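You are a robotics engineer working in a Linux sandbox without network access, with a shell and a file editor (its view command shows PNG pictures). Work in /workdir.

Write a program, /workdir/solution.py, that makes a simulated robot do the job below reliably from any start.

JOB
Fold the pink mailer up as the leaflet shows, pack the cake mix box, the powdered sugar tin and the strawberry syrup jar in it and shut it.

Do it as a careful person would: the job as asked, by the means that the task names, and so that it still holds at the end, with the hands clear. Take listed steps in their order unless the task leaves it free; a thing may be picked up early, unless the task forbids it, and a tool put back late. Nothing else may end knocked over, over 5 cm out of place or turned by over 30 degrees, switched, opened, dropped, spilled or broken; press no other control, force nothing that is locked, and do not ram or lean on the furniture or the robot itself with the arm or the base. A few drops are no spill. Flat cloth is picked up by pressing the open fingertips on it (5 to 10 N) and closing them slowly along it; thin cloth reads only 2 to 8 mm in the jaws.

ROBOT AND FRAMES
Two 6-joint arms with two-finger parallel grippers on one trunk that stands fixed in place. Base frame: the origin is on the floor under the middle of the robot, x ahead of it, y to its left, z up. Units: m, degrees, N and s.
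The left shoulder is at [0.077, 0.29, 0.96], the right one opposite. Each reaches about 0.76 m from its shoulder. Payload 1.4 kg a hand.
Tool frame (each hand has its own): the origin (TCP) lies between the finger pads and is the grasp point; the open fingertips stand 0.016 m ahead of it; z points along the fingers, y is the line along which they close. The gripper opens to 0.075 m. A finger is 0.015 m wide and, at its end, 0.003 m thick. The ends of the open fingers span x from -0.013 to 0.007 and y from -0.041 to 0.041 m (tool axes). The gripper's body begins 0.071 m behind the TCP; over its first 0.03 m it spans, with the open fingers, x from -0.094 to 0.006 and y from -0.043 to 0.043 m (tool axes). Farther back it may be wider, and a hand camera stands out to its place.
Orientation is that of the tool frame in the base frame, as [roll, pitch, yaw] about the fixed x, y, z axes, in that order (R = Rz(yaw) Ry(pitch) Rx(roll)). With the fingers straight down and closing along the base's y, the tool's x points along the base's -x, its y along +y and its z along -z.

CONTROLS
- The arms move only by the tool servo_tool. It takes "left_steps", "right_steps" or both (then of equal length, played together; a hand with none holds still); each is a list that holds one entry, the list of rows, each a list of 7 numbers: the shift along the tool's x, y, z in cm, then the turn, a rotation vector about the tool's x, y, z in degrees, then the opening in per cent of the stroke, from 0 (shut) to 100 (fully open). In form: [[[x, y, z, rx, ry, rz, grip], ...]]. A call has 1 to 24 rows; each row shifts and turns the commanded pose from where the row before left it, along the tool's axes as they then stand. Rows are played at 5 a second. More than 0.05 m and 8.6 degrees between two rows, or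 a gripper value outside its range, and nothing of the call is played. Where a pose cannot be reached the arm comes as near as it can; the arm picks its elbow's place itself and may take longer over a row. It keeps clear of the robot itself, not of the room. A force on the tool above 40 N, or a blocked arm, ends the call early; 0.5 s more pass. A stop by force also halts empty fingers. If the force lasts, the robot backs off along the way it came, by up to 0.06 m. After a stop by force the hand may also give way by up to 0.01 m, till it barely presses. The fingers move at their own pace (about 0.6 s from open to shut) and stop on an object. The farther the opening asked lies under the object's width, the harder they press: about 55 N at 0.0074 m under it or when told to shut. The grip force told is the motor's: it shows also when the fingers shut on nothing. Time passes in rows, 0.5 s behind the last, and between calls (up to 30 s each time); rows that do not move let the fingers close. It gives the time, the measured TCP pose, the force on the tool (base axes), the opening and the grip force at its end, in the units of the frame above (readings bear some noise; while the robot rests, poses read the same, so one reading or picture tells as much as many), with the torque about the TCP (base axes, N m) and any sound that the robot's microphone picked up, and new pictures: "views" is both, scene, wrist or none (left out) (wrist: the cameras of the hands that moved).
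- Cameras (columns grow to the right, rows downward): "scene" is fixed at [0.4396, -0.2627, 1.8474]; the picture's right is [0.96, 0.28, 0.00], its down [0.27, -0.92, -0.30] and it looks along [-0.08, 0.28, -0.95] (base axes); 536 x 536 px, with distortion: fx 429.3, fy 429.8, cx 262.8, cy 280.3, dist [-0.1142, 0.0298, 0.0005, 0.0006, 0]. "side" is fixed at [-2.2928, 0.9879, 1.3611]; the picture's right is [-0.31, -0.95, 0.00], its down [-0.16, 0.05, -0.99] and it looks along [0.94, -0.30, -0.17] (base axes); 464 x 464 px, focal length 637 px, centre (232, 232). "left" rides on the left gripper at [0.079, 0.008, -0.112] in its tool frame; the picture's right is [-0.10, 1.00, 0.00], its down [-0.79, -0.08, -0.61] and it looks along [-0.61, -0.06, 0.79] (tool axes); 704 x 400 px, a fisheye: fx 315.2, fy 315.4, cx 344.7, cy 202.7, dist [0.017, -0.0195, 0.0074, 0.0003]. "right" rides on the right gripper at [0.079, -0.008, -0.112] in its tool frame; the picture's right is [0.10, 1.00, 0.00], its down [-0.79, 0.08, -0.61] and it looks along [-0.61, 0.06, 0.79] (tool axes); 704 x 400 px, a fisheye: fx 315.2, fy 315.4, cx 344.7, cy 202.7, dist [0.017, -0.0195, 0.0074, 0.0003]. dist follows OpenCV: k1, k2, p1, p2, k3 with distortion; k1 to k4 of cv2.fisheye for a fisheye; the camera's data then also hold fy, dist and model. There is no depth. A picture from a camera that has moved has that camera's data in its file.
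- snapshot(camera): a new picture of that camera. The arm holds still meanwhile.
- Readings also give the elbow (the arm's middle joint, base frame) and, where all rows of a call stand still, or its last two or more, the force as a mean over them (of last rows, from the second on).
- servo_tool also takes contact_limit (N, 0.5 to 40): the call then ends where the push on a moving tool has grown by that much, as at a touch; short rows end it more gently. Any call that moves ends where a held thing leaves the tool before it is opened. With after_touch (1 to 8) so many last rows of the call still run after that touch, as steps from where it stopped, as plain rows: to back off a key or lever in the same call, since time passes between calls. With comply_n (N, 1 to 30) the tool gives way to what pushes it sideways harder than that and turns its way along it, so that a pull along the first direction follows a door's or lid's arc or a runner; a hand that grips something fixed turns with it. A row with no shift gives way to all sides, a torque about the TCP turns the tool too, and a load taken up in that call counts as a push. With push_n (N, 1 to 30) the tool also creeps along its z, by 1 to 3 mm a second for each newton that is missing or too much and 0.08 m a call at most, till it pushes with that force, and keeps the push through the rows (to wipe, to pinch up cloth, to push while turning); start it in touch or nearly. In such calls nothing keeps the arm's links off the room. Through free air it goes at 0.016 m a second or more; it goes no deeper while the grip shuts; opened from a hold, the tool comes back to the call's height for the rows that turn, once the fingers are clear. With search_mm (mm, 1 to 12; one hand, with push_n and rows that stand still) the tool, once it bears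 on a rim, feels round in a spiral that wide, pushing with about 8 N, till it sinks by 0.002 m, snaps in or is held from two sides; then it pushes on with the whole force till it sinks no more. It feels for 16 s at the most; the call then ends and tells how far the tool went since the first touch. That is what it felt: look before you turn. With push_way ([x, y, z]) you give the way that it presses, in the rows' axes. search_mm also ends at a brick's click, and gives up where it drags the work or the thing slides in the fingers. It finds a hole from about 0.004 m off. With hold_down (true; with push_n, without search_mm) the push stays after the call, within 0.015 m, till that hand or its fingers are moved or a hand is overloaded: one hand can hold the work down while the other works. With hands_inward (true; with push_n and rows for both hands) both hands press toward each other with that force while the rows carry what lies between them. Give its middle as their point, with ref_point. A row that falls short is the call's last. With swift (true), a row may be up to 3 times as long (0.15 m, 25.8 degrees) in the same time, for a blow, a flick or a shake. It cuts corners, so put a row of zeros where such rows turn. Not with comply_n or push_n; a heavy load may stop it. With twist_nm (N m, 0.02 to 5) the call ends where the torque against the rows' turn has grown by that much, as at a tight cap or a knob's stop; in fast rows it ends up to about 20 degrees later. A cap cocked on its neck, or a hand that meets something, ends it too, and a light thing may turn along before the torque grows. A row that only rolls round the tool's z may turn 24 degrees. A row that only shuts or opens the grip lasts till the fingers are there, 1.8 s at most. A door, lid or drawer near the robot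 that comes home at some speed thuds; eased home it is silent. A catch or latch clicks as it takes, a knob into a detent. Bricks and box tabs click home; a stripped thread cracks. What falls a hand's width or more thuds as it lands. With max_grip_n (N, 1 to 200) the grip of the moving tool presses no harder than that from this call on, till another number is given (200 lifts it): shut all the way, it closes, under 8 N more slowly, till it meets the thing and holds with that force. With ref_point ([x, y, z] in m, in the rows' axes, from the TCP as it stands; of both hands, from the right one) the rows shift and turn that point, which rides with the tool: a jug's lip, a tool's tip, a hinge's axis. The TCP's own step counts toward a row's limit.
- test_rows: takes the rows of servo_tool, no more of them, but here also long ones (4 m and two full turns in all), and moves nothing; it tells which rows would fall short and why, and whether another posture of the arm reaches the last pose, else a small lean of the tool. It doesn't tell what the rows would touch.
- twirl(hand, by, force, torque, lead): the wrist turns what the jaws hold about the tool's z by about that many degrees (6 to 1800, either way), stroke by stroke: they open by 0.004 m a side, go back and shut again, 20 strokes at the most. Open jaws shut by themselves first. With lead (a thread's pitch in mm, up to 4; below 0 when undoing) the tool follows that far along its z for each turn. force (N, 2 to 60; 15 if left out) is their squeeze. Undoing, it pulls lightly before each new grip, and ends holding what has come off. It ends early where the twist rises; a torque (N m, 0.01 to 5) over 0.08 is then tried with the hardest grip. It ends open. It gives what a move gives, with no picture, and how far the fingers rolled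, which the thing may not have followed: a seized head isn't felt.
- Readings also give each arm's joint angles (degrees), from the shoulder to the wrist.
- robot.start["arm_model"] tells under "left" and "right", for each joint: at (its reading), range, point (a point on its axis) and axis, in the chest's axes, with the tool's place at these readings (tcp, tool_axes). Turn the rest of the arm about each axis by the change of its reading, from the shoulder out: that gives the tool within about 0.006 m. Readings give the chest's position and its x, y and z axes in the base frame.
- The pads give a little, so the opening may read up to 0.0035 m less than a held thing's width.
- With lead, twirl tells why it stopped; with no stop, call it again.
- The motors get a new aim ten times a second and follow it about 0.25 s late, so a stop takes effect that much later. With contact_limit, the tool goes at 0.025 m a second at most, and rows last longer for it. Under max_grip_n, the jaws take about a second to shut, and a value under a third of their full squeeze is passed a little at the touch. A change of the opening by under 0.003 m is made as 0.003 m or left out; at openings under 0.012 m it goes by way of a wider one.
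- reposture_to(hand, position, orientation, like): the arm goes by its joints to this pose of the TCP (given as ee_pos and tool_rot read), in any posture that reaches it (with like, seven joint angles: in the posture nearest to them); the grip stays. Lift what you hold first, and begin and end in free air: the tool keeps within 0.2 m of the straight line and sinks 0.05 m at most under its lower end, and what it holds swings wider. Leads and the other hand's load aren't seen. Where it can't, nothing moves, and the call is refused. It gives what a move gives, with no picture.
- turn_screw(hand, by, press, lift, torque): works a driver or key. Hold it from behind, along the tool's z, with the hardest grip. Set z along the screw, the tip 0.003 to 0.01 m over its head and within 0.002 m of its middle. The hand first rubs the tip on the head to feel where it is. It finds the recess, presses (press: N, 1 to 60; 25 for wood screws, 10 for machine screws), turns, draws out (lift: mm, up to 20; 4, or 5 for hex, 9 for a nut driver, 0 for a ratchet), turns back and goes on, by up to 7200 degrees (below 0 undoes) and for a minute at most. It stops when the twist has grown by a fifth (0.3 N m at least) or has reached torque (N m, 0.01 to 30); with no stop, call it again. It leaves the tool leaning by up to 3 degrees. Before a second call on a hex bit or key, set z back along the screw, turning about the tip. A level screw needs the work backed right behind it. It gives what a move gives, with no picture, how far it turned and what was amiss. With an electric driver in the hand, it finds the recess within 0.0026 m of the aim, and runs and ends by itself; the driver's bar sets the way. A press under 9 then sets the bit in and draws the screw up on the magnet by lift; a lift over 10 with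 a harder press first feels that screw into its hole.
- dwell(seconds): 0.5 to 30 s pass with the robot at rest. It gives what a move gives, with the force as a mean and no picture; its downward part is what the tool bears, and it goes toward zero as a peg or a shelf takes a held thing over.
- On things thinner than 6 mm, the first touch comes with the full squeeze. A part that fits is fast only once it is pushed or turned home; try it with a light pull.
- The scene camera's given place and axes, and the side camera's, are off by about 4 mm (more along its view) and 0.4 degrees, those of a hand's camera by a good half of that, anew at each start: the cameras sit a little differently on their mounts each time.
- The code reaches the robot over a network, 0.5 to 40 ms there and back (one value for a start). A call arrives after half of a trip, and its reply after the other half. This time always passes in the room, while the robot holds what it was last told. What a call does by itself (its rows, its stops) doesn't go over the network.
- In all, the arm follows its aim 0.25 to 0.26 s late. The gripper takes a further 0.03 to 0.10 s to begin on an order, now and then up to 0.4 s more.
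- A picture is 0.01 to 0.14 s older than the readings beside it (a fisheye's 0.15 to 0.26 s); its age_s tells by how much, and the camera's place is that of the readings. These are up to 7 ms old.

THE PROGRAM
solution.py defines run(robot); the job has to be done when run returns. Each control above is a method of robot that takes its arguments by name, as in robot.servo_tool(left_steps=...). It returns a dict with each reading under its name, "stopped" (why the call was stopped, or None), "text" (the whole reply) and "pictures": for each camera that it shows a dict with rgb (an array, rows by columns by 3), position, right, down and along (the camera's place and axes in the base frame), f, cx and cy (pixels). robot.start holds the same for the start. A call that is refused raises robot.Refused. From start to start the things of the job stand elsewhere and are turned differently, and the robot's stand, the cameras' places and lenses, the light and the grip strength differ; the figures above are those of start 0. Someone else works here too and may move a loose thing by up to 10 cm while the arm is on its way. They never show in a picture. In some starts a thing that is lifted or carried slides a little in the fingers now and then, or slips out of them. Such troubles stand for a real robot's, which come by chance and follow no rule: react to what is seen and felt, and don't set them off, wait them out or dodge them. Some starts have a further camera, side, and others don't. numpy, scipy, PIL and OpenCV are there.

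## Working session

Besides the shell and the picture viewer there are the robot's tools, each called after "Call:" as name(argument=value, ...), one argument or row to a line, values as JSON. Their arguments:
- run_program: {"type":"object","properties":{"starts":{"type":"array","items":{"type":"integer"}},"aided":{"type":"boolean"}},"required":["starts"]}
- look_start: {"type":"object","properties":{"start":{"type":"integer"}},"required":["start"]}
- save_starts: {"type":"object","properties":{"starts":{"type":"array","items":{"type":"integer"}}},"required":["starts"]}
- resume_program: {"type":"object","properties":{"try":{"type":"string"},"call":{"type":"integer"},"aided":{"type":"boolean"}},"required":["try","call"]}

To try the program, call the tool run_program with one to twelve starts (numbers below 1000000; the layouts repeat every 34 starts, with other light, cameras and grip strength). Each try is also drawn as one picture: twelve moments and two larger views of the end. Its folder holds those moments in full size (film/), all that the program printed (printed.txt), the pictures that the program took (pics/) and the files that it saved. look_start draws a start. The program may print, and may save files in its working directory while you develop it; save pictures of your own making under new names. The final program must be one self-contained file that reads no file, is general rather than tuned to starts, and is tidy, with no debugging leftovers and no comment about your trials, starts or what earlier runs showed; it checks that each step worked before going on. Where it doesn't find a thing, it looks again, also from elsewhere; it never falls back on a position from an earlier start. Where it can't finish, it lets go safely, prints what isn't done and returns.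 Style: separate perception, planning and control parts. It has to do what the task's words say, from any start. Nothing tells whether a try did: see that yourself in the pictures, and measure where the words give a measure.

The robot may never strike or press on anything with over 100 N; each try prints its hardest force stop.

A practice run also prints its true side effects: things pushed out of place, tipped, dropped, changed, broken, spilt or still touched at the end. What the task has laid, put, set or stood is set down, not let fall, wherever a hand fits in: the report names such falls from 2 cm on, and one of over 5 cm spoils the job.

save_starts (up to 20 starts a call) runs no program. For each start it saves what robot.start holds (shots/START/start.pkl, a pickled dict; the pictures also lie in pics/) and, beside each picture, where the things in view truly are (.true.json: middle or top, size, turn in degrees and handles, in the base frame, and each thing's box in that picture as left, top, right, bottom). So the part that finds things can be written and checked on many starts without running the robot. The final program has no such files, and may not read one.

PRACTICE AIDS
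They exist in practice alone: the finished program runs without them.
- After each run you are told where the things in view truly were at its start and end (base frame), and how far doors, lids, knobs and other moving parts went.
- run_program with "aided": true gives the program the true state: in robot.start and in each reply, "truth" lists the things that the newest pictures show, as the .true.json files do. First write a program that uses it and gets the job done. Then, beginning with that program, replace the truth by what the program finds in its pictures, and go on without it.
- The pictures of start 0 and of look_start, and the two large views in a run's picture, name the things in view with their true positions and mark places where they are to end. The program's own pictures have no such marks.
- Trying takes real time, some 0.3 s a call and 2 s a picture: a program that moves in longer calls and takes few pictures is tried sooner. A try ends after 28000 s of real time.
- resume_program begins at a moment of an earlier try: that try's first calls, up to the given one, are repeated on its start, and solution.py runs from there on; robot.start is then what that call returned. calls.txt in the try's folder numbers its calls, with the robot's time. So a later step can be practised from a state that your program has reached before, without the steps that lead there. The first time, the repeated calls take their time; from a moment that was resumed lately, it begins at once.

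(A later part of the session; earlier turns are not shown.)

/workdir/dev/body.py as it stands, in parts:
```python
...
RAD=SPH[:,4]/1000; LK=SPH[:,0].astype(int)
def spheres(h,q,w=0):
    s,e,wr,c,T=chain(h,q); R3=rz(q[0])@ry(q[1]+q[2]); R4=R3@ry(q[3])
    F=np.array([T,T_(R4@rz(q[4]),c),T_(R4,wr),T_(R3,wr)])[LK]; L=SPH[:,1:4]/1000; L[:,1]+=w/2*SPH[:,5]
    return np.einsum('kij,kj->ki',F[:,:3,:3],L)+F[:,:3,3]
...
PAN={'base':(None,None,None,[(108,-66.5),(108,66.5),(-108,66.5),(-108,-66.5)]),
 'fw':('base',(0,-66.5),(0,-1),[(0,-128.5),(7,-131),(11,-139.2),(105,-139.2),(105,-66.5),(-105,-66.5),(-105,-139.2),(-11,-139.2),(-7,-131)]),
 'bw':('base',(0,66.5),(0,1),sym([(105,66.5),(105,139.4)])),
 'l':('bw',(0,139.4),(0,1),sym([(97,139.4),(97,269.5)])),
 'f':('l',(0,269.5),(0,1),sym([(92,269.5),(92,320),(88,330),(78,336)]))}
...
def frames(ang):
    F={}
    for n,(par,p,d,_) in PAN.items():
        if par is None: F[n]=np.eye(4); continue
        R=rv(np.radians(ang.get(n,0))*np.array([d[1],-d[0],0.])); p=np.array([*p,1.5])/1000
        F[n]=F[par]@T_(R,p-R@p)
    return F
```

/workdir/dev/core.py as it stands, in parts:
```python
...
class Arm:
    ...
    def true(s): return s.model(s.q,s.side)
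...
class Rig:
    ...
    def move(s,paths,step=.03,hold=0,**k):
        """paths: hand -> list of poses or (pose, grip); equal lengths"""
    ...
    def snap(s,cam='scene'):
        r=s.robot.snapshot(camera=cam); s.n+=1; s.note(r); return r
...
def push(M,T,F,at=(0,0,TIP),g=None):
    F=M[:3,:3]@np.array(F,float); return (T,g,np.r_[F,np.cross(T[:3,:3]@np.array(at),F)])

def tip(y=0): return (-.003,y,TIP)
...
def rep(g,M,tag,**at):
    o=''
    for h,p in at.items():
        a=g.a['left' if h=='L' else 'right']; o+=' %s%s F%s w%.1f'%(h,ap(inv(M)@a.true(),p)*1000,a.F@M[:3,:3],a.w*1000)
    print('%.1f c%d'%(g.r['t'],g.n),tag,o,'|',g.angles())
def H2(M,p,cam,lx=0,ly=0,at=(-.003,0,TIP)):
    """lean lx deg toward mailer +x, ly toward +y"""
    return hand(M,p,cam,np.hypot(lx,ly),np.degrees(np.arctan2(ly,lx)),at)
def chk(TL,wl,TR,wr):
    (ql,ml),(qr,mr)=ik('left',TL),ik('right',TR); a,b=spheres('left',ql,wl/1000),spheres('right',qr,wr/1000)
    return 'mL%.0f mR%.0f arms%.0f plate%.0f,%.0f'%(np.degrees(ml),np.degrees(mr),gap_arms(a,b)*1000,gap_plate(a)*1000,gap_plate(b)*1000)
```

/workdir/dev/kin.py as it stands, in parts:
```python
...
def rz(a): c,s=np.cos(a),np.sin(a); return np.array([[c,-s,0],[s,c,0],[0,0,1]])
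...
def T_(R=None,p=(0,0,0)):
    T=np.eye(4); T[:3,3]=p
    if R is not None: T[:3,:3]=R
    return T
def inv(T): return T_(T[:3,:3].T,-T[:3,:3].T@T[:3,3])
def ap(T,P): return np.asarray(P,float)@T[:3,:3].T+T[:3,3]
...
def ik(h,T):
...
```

```bash
cd /workdir; cat >> dev/body.py <<'E'
import cv2
from scipy.spatial import cKDTree
def _grid(P,step=3):
    P=np.array(P,np.float32); lo,hi=P.min(0),P.max(0)
    G=[(x,y) for x in np.linspace(lo[0],hi[0],int((hi[0]-lo[0])/step)+2) for y in np.linspace(lo[1],hi[1],int((hi[1]-lo[1])/step)+2) if cv2.pointPolygonTest(P,(float(x),float(y)),True)>-.01]
    return np.c_[np.array(G),np.full(len(G),1.5)]/1000
GRID={n:_grid(v[3]) for n,v in PAN.items()}
def hand_pts(w):
    P=[]
    for z in np.arange(16,-61,-3.):
        x0=np.interp(-z,[-16,38,50],[-9,-57,-90]); t=np.interp(-z,[-16,0,20,42,58],[3,7,14,28,33])
        for x in np.linspace(x0,3,max(3,int((3-x0)/4))):
            for y in np.linspace(0,t,max(2,int(t/5))): P+=[(x,w/2+y,z),(x,-w/2-y,z)]
    Y=max(55,w/2+35)
    P+=[(x,y,z) for x in np.linspace(-94,5,20) for y in np.linspace(-Y,Y,24) for z in(-62,-75,-88) if z>-70 or abs(y)<56 or x in(-94,5)]
    return np.array(P)/1000
def gap_card(h,Tm,M,w,ang,skip=(),near=.0):
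    """Tm tool pose in base frame; returns gap (mm) and panel; tip zone within `near` ignored"""
    F=frames(ang); S=ap(inv(M),spheres(h,ik(h,Tm)[0],w/1000)); big=np.r_[0,1,2,np.arange(13,len(S))]
    Q=hand_pts(w); Q=ap(inv(M)@Tm,Q[Q[:,2]<.0161-near]); best=(min(Q[:,2].min()+(near==0)*1,(S[big,2]-RAD[big]).min()),'table')
    for n in PAN:
        if n in skip: continue
        t=cKDTree(ap(F[n],GRID[n])); d=min(t.query(Q)[0].min(),(t.query(S[big])[0]-RAD[big]).min())-.0015
        best=min(best,(d,n))
    return '%s%.0f'%(best[1],best[0]*1000)
E
cat > /tmp/a.py <<'E'
import sys; sys.path.insert(0,'/workdir/dev')
from core import *
M=T_(rz(np.radians(-95)),[.3733,-.0212,.74])
def pus(a,X,lx):
    t=np.interp(a,[10,60,120,160],[15,15,5,0]); w=np.interp(a,[10,60,90],[45,35,24]); r=np.interp(a,[10,60,90],[70,63,58]); b=np.radians(a-np.interp(a,[10,60,90],[7,4,1.5]))
    return H2(M,(X,-66.5-r*np.cos(b),1.5+r*np.sin(b)),0,lx,-t,tip(w/2000)),w
for cam,lx,ly,hx,X,pl in [(180,-40,10,-25,20,25),(180,-35,15,-25,20,35),(150,-40,10,-25,20,30),(-100,-45,5,-25,20,30),(-120,-45,10,-25,20,30),(-120,-50,0,-50,-20,30)]:
    TL=H2(M,(hx,22,3),cam,lx,ly); print(cam,lx,ly,hx,X,pl)
    for a in(10,90,160):
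        TR,w=pus(a,X,pl); print('   ',a,chk(TL,0,TR,w),gap_card('left',TL,M,0,{'fw':a},('base',),.01),gap_card('right',TR,M,w,{'fw':a},(),.018))
E
python3 /tmp/a.py
```

```text
180 -40 10 -25 20 25
    10 mL39 mR32 arms72 plate203,10 table7 fw4
    90 mL39 mR46 arms38 plate203,89 table7 fw3
    160 mL39 mR60 arms3 plate203,154 table7 fw13
180 -35 15 -25 20 35
    10 mL29 mR23 arms87 plate213,8 table8 fw2
    90 mL29 mR37 arms51 plate213,87 table8 fw3
    160 mL29 mR56 arms-3 plate213,152 table8 fw11
150 -40 10 -25 20 30
    10 mL27 mR27 arms48 plate178,9 table7 fw2
    90 mL27 mR42 arms40 plate178,88 table7 fw3
    160 mL27 mR60 arms-2 plate178,153 fw6 fw12
-100 -45 5 -25 20 30
    10 mL38 mR27 arms102 plate149,9 table7 fw2
    90 mL38 mR42 arms90 plate149,88 table7 fw3
    160 mL38 mR60 arms40 plate149,153 table7 fw12
-120 -45 10 -25 20 30
    10 mL31 mR27 arms114 plate171,9 table6 fw2
    90 mL31 mR42 arms88 plate171,88 table6 fw3
    160 mL31 mR60 arms24 plate171,153 table6 fw12
-120 -50 0 -50 -20 30
    10 mL41 mR36 arms106 plate153,12 table4 fw5
    90 mL41 mR49 arms76 plate153,91 lfe3 fw4
    160 mL41 mR57 arms10 plate153,156 table4 fw12
```

```bash
cd /workdir; cat > solution.py <<'E'
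import sys; sys.path.insert(0,'/workdir/dev')
from core import *
def run(robot):
    g=Rig(robot,'021'); M=g.M(); L,R=g.a['left'],g.a['right']; print(M[:3,3])
    X=20
    def pus(a,f=1):
        t=np.interp(a,[10,60,120,160],[15,15,5,0]); w=np.interp(a,[10,60,90],[45,35,24]); r=np.interp(a,[10,60,90],[72,63,58]); b=np.radians(a-np.interp(a,[10,60,90],[5,4,1.5]))
        c,s=np.cos(np.radians(a)),np.sin(np.radians(a)); fr=np.interp(a,[10,50,80],[6,4,0])*f; ft=np.interp(a,[5,20],[0,3.5])*f; B=tip(w/2000)
        return push(M,H2(M,(X,-66.5-r*np.cos(b),1.5+r*np.sin(b)),0,30,-t,B),(0,fr*c+ft*s,-fr*s+ft*c),B,w/.75)
    Hd=lambda z:H2(M,(-25,22,z),-100,-45,5)
    P=lambda y,z:(H2(M,(X,y,z),0,30,-15,tip(.0225)),60)
    g.move({'right':[P(-150,70)]})
    g.move({'left':[(Hd(70),0),Hd(14)],'right':[P(-150,50),P(-150,14)]},hold=1,max_grip_n=200); rep(g,M,'above',L=tip(),R=tip(.0225))
    g.move({'left':[Hd(5),push(M,Hd(5),(0,0,-18),tip())],'right':[P(-149,6),P(-146,6)]},step=.005,hold=1); rep(g,M,'down',L=tip(),R=tip(.0225))
    for A in ([9],[20],[35],[50,65],[80,95],[110,125],[140,150],[160]):
        g.move({'right':[pus(a) for a in A]},step=.007); rep(g,M,'a%d'%A[-1],L=tip(),R=tip(R.w/2))
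    g.move({'right':[pus(160)]},hold=5,views='both'); rep(g,M,'held',R=tip(R.w/2))
    g.move({'right':[pus(a,0) for a in (140,120,100,80,65)]+[(H2(M,(X,-105,100),0,30,0,tip(.009)),32)]},step=.015,hold=2); rep(g,M,'rel',R=tip(R.w/2))
    g.move({'left':[Hd(5),Hd(100)]},hold=2,views='both'); rep(g,M,'free')
E
```

```text
(no output)
```

Call:
resume_program(
  try="021_start29",
  call=21,
  aided=true,
)

```text
start 29: the program ran to its end; ended at 80 s after 15 calls; force stops 0; side effects: none; picture: runs/022_start29/film.png
truly, at the start (base frame, m): pink mailer middle [0.373, -0.021, 0.741], turned -95.0 degrees; cake mix box middle [0.547, -0.507, 0.766], turned -116.0 degrees; pink mailer inside top [0.377, -0.021, 0.743], turned -95.0 degrees; powdered sugar tin middle [0.475, -0.45, 0.766], turned -131.0 degrees; strawberry syrup jar middle [0.388, -0.436, 0.773], turned -119.0 degrees; pink mailer front wall middle [0.271, -0.012, 0.741], turned to 0.0 degrees (shut 90.0, open 0.0); pink mailer right front ear middle [0.261, -0.147, 0.741], turned to -0.0 degrees (shut 90.0, open 0.0); pink mailer right outer wall middle [0.361, -0.166, 0.741], turned to 0.0 degrees (shut 90.0, open 0.0); pink mailer left front ear middle [0.283, 0.122, 0.741], turned to -0.0 degrees (shut 90.0, open 0.0); pink mailer right wall top middle [0.358, -0.205, 0.741], turned to 0.0 degrees (shut 90.0, open 0.0); pink mailer left outer wall middle [0.385, 0.123, 0.741], turned to 0.0 degrees (shut 90.0, open 0.0); pink mailer back wall middle [0.476, -0.03, 0.741], turned to -0.0 degrees (shut 90.0, open 0.0); pink mailer right inner wall middle [0.355, -0.244, 0.741], turned to 0.0 degrees (shut 90.0, open 0.0); pink mailer right back ear middle [0.463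, -0.164, 0.741], turned to 0.0 degrees (shut 90.0, open 0.0); pink mailer left wall top middle [0.389, 0.163, 0.741], turned to 0.0 degrees (shut 90.0, open 0.0); pink mailer left back ear middle [0.486, 0.105, 0.741], turned to 0.0 degrees (shut 90.0, open 0.0)
truly, at the end (base frame, m): pink mailer middle [0.377, -0.021, 0.742], turned -93.0 degrees; cake mix box middle [0.547, -0.507, 0.766], turned -116.0 degrees; pink mailer inside top [0.381, -0.021, 0.743], turned -93.0 degrees; powdered sugar tin middle [0.475, -0.45, 0.766], turned -131.0 degrees; strawberry syrup jar middle [0.388, -0.436, 0.773], turned -119.0 degrees; pink mailer front wall middle [0.304, -0.017, 0.777], turned to 80.4 degrees (shut 90.0, open 0.0); pink mailer right front ear middle [0.293, -0.151, 0.776], turned to -8.2 degrees (shut 90.0, open 0.0); pink mailer back wall middle [0.48, -0.026, 0.742], turned to 0.0 degrees (shut 90.0, open 0.0); pink mailer left front ear middle [0.307, 0.118, 0.776], turned to -8.2 degrees (shut 90.0, open 0.0); pink mailer left outer wall middle [0.384, 0.124, 0.742], turned to 0.0 degrees (shut 90.0, open 0.0); pink mailer left back ear middle [0.485, 0.109, 0.742], turned to 0.0 degrees (shut 90.0, open 0.0); pink mailer left wall top middle [0.386, 0.164, 0.742], turned to 0.0 degrees (shut 90.0, open 0.0); pink mailer right outer wall middle [0.369, -0.166, 0.742], turned to 0.0 degrees (shut 90.0, open 0.0); pink mailer right wall top middle [0.367, -0.205, 0.742], turned to -0.0 degrees (shut 90.0, open 0.0); pink mailer left inner wall middle [0.388, 0.203, 0.742], turned to -0.0 degrees (shut 90.0, open 0.0); pink mailer right back ear middle [0.471, -0.161, 0.742], turned to 0.0 degrees (shut 90.0, open 0.0)
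truly, parts that move: pink mailer front wall turns from 90 (shut) to 0 (open) degrees: 0 at the start, 0 to 145.7 on the way, 80.4 at the end; pink mailer right front ear turns from 90 (shut) to 0 (open) degrees: -0 at the start, -24.4 to -0 on the way, -8.2 at the end; pink mailer right outer wall turns from 90 (shut) to 0 (open) degrees: 0 at the start, 0 to 0 on the way, 0 at the end; pink mailer left front ear turns from 90 (shut) to 0 (open) degrees: -0 at the start, -24.4 to -0 on the way, -8.2 at the end; pink mailer right wall top turns from 90 (shut) to 0 (open) degrees: 0 at the start, 0 to 0 on the way, -0 at the end; pink mailer left outer wall turns from 90 (shut) to 0 (open) degrees: 0 at the start, 0 to 0 on the way, 0 at the end; pink mailer back wall turns from 90 (shut) to 0 (open) degrees: -0 at the start, -0 to -0 on the way, 0 at the end; pink mailer right inner wall turns from 90 (shut) to 0 (open) degrees: 0 at the start, 0 to 0 on the way, 0 at the end
```

```bash
cd /workdir; cat $(ls -d runs/* | tail -1)/log.txt
```

```text
resume 51.2 9/st_51.2.pkl [0.3448, 0.2421, 0.9102] [0.2687, -0.0645, 0.8439]
[ 0.4 -0.   0.7]
56.6 c3 above  L[-26.3  16.5   9.2] F[ 0.2 -0.8  1.3] w0.0 R[  23.1 -153.4   13.1] F[1.  0.5 0.8] w44.7 | fw=9 M[0.371, -0.021, 0.742] -95 t0
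59.4 c4 down  L[-26.3  16.1  -1.8] F[ 0.5  2.  16.9] w0.0 R[  22.6 -153.     5.3] F[ 4.2 -4.   5.4] w44.7 | fw=9 M[0.371, -0.021, 0.741] -95 t0
60.5 c5 a9  L[-26.4  16.2  -1.8] F[ 0.8  0.4 17.1] w0.0 R[  19.  -139.1    7.3] F[ 0.9 -7.9  1.5] w45.1 | fw=9 M[0.371, -0.021, 0.741] -95 t0
61.5 c6 a20  L[-27.6  17.   -2. ] F[ 0.2  0.7 16.3] w0.0 R[  19.  -133.2   22.1] F[ 0.9 -6.9 -0.1] w42.9 | fw=22 M[0.372, -0.02, 0.741] -94 t0
63.1 c7 a35  L[-28.1  18.3  -2. ] F[-1.1  2.1 16.8] w0.0 R[  19.6 -124.6   33.9] F[ 0.7 -6.6 -2.3] w40.3 | fw=33 M[0.375, -0.02, 0.741] -94 t0
65.4 c8 a65  L[-28.4  20.1  -2. ] F[-0.2  1.8 16. ] w0.0 R[  21.4 -104.2   53.5] F[ 0.8 -6.3  0.4] w33.2 | fw=54 M[0.377, -0.02, 0.741] -93 t0
67.2 c9 a95  L[-28.4  20.   -2. ] F[-0.9  1.7 18. ] w0.0 R[ 18.6 -64.8  60.5] F[ 1.3 -4.9  1.5] w25.7 | fw=88 M[0.377, -0.02, 0.741] -93 t0
69.0 c10 a125  L[-28.4  20.   -2. ] F[-0.3  1.8 17.4] w0.0 R[ 17.5 -31.6  50.3] F[ 1.6 -5.8  3.3] w25.5 | fw=125 M[0.377, -0.02, 0.741] -93 t0
70.5 c11 a150  L[-28.4  20.1  -2. ] F[-0.2  2.4 16.4] w0.0 R[ 17.5 -21.7  41.2] F[ 2.3 -5.2 10.1] w25.7 | fw=139 lfe=-8 rfe=-8 M[0.377, -0.02, 0.741] -93 t0
71.5 c12 a160  L[-28.5  20.1  -2.1] F[-1.2  1.8 17.7] w0.0 R[ 17.4 -18.4  38.3] F[ 4.3 -6.  14.2] w25.7 | fw=144 lfe=-18 rfe=-18 M[0.377, -0.02, 0.741] -93 t0
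73.2 c13 held  R[ 17.1 -17.5  37. ] F[ 2.7 -4.2 13.1] w25.5 | fw=146 lfe=-24 rfe=-24 M[0.377, -0.02, 0.741] -93 t0
77.0 c14 rel  R[  18.6 -109.   100.4] F[-0.1  0.1 -1.8] w24.4 | fw=80 lfe=-8 rfe=-8 M[0.377, -0.02, 0.741] -93 t0
80.5 c15 free  | fw=80 lfe=-8 rfe=-8 M[0.377, -0.021, 0.742] -93 t0
```

```bash
cd /workdir
cat > dev/sk.py <<'E'
from core import *
OTHER={'left':'right','right':'left'}
def E_(M,x,y,out): return M@T_(rz(np.radians(out+90)),[x/1000,y/1000,0])
def pinch_lift(g,h,E,L,c,lx,top,margin=7,S=12,P=20):
    """E: origin on hinge, panel toward -y, length L"""
    a=g.a[h]; s=1 if c==0 else -1; w=min(75,L+margin+4); A=tip(-s*w/2000); y=w-L-margin
    Q=lambda z,t: H2(E,(0,y,z),c,lx,t,A); z0=3+6*abs(np.sin(np.radians(lx)))
    g.move({h:[(Q(50,-2),w/.75),Q(16,-2)]},hold=1); rep(g,E,'above',**{h[0].upper():tip(s*w/2000)})
    g.move({h:[Q(z0,-2),push(E,Q(z0,-2),(0,0,-P*.6),tip(-s*.008)),push(E,Q(z0,-2),(0,0,-P),tip(-s*w/3000))]},step=.006)
    a.g=0; g.move({h:[push(E,Q(z0,-2),(0,0,-P),tip(-s*w/3000))]},hold=2,max_grip_n=S); w=a.w*1000; A=tip(-s*w/2000); rep(g,E,'shut',**{h[0].upper():A})
    y=ap(inv(E)@a.true(),A)[1]*1000; T0=Q(z0,-2); Rt=lambda t:E@T_(None,[0,y/1000,.003])@T_(rx(-np.radians(t)))@T_(None,[0,-y/1000,-.003])@inv(E)@T0
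    g.move({h:[push(E,Rt(t),(0,0,-np.interp(t,[20,60],[P,P*.6])),tip(-s*(w/2000+.008))) for t in np.linspace(5,top,4)]},step=.012); rep(g,E,'top',**{h[0].upper():A})
    g.move({h:[push(E,Rt(top*.45),(0,0,-P*.6),A)]},step=.02)
    a.g=100; g.move({h:[push(E,Rt(top*.45),(0,0,-5),A)]},max_grip_n=200)
    T=Rt(top*.3); T[2,3]+=.05; g.move({h:[T]},step=.02); rep(g,E,'up')
def fold_path(E,L,c,lx,a0,a1,M0,f=1):
    s=1 if c==0 else -1; o=[]
    for a in np.r_[np.arange(a0,a1,13*np.sign(a1-a0)),a1]:
        t=np.interp(a,[10,60,120,160],[15,15,5,0]); w=np.interp(a,[10,60,90],[45,35,24]); r=L-np.interp(a,[10,60,90],[1,10,15]); b=np.radians(a-np.interp(a,[10,25,60,90],[5,8,4,1.5]))
        cs,sn=np.cos(np.radians(a)),np.sin(np.radians(a)); F=M0/L*1000*f; fr=np.interp(a,[10,50,80],[1.2,.8,0])*F; ft=np.interp(a,[a0,a0+12],[0,.85])*F if a1>a0 else 0; B=tip(s*w/2000)
        o.append(push(E,H2(E,(0,-r*np.cos(b),1.5+r*np.sin(b)),c,lx,-t,B),(0,fr*cs+ft*sn,-fr*sn+ft*cs),B,w/.75))
    return o
E
cat > solution.py <<'E'
import sys; sys.path.insert(0,'/workdir/dev')
from sk import *
def run(robot):
    g=Rig(robot,'022'); M=g.M(); L,R=g.a['left'],g.a['right']
    for h,s in(('right',1),('left',-1)):
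        o=OTHER[h]; M=g.M(); E=E_(M,s*105,98,90-90*s); c=180 if s>0 else 0; lx=-10*s
        g.move({k:[g.a[k].goal@T_(None,[0,0,-.02]),H2(M,(-SIDE[k]*(170 if k==h else 230),70,130),-90)] for k in H})
        pinch_lift(g,h,E,62,c,lx,50,S=10,P=16)
        g.snap(); M=g.M(); E=E_(M,s*105,98,90-90*s)
        Hd=lambda z:H2(M,(-s*30,90,z),-90-10*s,-45*s,-10)
        p=fold_path(E,62,c,lx,20,172,.09); T=p[0][0]; D=lambda y,z:(E@T_(None,[0,y/1000,z/1000])@inv(E)@T,60)
        g.move({o:[(Hd(110),0),Hd(20)],h:[D(-15,50),D(-15,10)]})
        g.move({o:[Hd(4),push(M,Hd(4),(0,0,-10),tip())],h:[D(-12,0),D(-6,0)]},step=.008)
        g.move({h:p[:4]},step=.01); rep(g,E,'mid',**{h[0].upper():tip(s*-.018)})
        g.move({h:p[4:]+[push(E,p[-1][0],(0,0,-5),tip())]},step=.012,hold=5,views='both'); rep(g,E,'end',**{h[0].upper():tip(s*-.012)})
        p=fold_path(E,62,c,lx,160,75,0); T=p[-1][0]
        g.move({h:p+[D(-10,50)[0]]},step=.02); g.move({o:[Hd(110)]}); g.snap(); rep(g,M,'done')
E
```

```text
(no output)
```

Call:
resume_program(
  try="022_start29",
  call=36,
  aided=true,
)

```text
start 29: the program crashed; ended at 95 s after 5 calls; force stops 0; side effects: kit box back is still touched; kit box right back ear is still touched; picture: runs/023_start29/film.png
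truly, at the start (base frame, m): pink mailer middle [0.373, -0.021, 0.741], turned -95.0 degrees; cake mix box middle [0.547, -0.507, 0.766], turned -116.0 degrees; pink mailer inside top [0.377, -0.021, 0.743], turned -95.0 degrees; powdered sugar tin middle [0.475, -0.45, 0.766], turned -131.0 degrees; strawberry syrup jar middle [0.388, -0.436, 0.773], turned -119.0 degrees; pink mailer front wall middle [0.271, -0.012, 0.741], turned to 0.0 degrees (shut 90.0, open 0.0); pink mailer right front ear middle [0.261, -0.147, 0.741], turned to -0.0 degrees (shut 90.0, open 0.0); pink mailer right outer wall middle [0.361, -0.166, 0.741], turned to 0.0 degrees (shut 90.0, open 0.0); pink mailer left front ear middle [0.283, 0.122, 0.741], turned to -0.0 degrees (shut 90.0, open 0.0); pink mailer right wall top middle [0.358, -0.205, 0.741], turned to 0.0 degrees (shut 90.0, open 0.0); pink mailer left outer wall middle [0.385, 0.123, 0.741], turned to 0.0 degrees (shut 90.0, open 0.0); pink mailer back wall middle [0.476, -0.03, 0.741], turned to -0.0 degrees (shut 90.0, open 0.0); pink mailer right inner wall middle [0.355, -0.244, 0.741], turned to 0.0 degrees (shut 90.0, open 0.0); pink mailer right back ear middle [0.463, -0.164, 0.741], turned to 0.0 degrees (shut 90.0, open 0.0); pink mailer left wall top middle [0.389, 0.163, 0.741], turned to 0.0 degrees (shut 90.0, open 0.0); pink mailer left back ear middle [0.486, 0.105, 0.741], turned to 0.0 degrees (shut 90.0, open 0.0)
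truly, at the end (base frame, m): pink mailer middle [0.377, -0.023, 0.742], turned -93.0 degrees; cake mix box middle [0.547, -0.507, 0.766], turned -116.0 degrees; pink mailer inside top [0.381, -0.023, 0.743], turned -93.0 degrees; powdered sugar tin middle [0.475, -0.45, 0.766], turned -131.0 degrees; strawberry syrup jar middle [0.388, -0.436, 0.773], turned -119.0 degrees; pink mailer right back ear middle [0.471, -0.164, 0.742], turned to 0.0 degrees (shut 90.0, open 0.0); pink mailer right outer wall middle [0.369, -0.168, 0.742], turned to 0.0 degrees (shut 90.0, open 0.0); pink mailer right wall top middle [0.367, -0.208, 0.742], turned to -0.0 degrees (shut 90.0, open 0.0); pink mailer right lid wing middle [0.575, -0.159, 0.742], turned to 0.0 degrees (shut 90.0, open 0.0); pink mailer right inner wall middle [0.365, -0.247, 0.742], turned to 0.0 degrees (shut 90.0, open 0.0); pink mailer back wall middle [0.48, -0.029, 0.741], turned to 0.0 degrees (shut 90.0, open 0.0); pink mailer left inner wall middle [0.389, 0.201, 0.742], turned to -0.0 degrees (shut 90.0, open 0.0); pink mailer right front ear middle [0.293, -0.154, 0.776], turned to -8.2 degrees (shut 90.0, open 0.0); pink mailer left wall top middle [0.387, 0.161, 0.742], turned to 0.0 degrees (shut 90.0, open 0.0); pink mailer lid middle [0.581, -0.034, 0.742], turned to 0.0 degrees (shut 90.0, open 0.0); pink mailer left back ear middle [0.486, 0.106, 0.742], turned to 0.0 degrees (shut 90.0, open 0.0)
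truly, parts that move: pink mailer front wall turns from 90 (shut) to 0 (open) degrees: 0 at the start, 0 to 145.7 on the way, 80.4 at the end; pink mailer right front ear turns from 90 (shut) to 0 (open) degrees: -0 at the start, -24.4 to -0 on the way, -8.2 at the end; pink mailer right outer wall turns from 90 (shut) to 0 (open) degrees: 0 at the start, 0 to 0 on the way, 0 at the end; pink mailer left front ear turns from 90 (shut) to 0 (open) degrees: -0 at the start, -24.4 to -0 on the way, -8.2 at the end; pink mailer right wall top turns from 90 (shut) to 0 (open) degrees: 0 at the start, 0 to 0 on the way, -0 at the end; pink mailer left outer wall turns from 90 (shut) to 0 (open) degrees: 0 at the start, 0 to 0 on the way, 0 at the end; pink mailer back wall turns from 90 (shut) to 0 (open) degrees: -0 at the start, -0 to -0 on the way, 0 at the end; pink mailer right inner wall turns from 90 (shut) to 0 (open) degrees: 0 at the start, 0 to 0 on the way, 0 at the end
Traceback (most recent call last):
  File "solution.py", line 8, in run
    pinch_lift(g,h,E,62,c,lx,50,S=10,P=16)
    ~~~~~~~~~~^^^^^^^^^^^^^^^^^^^^^^^^^^^^
  File "/workdir/dev/sk.py", line 12, in pinch_lift
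    g.move({h:[push(E,Rt(t),(0,0,-np.interp(t,[20,60],[P,P*.6])),tip(-s*(w/2000+.008))) for t in np.linspace(5,top,4)]},step=.012); rep(g,E,'top',**{h[0].upper():A})
    ~~~~~~^^^^^^^^^^^^^^^^^^^^^^^^^^^^^^^^^^^^^^^^^^^^^^^^^^^^^^^^^^^^^^^^^^^^^^^^^^^^^^^^^^^^^^^^^^^^^^^^^^^^^^^^^^^^^^^^^^^^^^^^
  File "/workdir/dev/core.py", line 87, in move
    if worst<-.03: raise Exception(('unreachable',h,round(worst,2),np.degrees(q)))
                   ^^^^^^^^^^^^^^^^^^^^^^^^^^^^^^^^^^^^^^^^^^^^^^^^^^^^^^^^^^^^^^^
Exception: ('unreachable', 'right', np.float64(-0.21), array([ 32.4,  90.2, -76. , 102.7, -41.9,  36.2]))
```

```bash
cd /workdir; cat $(ls -d runs/* | tail -1)/log.txt; tail -1 $(ls -d runs/* | tail -1)/calls.txt
```

```text
resume 80.5 9/st_80.5.pkl [0.3917, 0.0056, 0.8604] [0.2805, -0.0501, 0.8497]
86.4 c3 above  R[ -3.3 -70.9  10.7] F[0.1 0.3 0.9] w72.8 | rfe=-8 M[0.377, -0.021, 0.742] -93 t0
94.7 c5 shut  R[-2.2 -1.   4. ] F[-0.8 -0.6 20. ] w63.6 | rfe=-8 M[0.377, -0.023, 0.742] -93 t0
41 94.7 s servo_tool
```

```bash
cd /workdir; ls; ls dev tools runs; cat solution.py
```

```text
dev
pics
runs
shots
solution.py
start0
tools
v
dev:
__pycache__
body.py
core.py
flat.py
kin.py
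s29a.pkl
sk.py

runs:
003_start29
004_start29
004_start63
005_start29
006_start29
007_start29
008_start29
009_start29
010_start29
011_start29
012_start29
013_start29
014_start29
015_start29
016_start29
017_start29
018_start29
019_start29
020_start29
020_start4
021_start29
022_start29
023_start29

tools:
__pycache__
cam.py
crop.py
fitcol.py
mont.py
topall.py
import sys; sys.path.insert(0,'/workdir/dev')
from sk import *
def run(robot):
    g=Rig(robot,'022'); M=g.M(); L,R=g.a['left'],g.a['right']
    for h,s in(('right',1),('left',-1)):
        o=OTHER[h]; M=g.M(); E=E_(M,s*105,98,90-90*s); c=180 if s>0 else 0; lx=-10*s
        g.move({k:[g.a[k].goal@T_(None,[0,0,-.02]),H2(M,(-SIDE[k]*(170 if k==h else 230),70,130),-90)] for k in H})
        pinch_lift(g,h,E,62,c,lx,50,S=10,P=16)
        g.snap(); M=g.M(); E=E_(M,s*105,98,90-90*s)
        Hd=lambda z:H2(M,(-s*30,90,z),-90-10*s,-45*s,-10)
        p=fold_path(E,62,c,lx,20,172,.09); T=p[0][0]; D=lambda y,z:(E@T_(None,[0,y/1000,z/1000])@inv(E)@T,60)
        g.move({o:[(Hd(110),0),Hd(20)],h:[D(-15,50),D(-15,10)]})
        g.move({o:[Hd(4),push(M,Hd(4),(0,0,-10),tip())],h:[D(-12,0),D(-6,0)]},step=.008)
        g.move({h:p[:4]},step=.01); rep(g,E,'mid',**{h[0].upper():tip(s*-.018)})
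        g.move({h:p[4:]+[push(E,p[-1][0],(0,0,-5),tip())]},step=.012,hold=5,views='both'); rep(g,E,'end',**{h[0].upper():tip(s*-.012)})
        p=fold_path(E,62,c,lx,160,75,0); T=p[-1][0]
        g.move({h:p+[D(-10,50)[0]]},step=.02); g.move({o:[Hd(110)]}); g.snap(); rep(g,M,'done')
```

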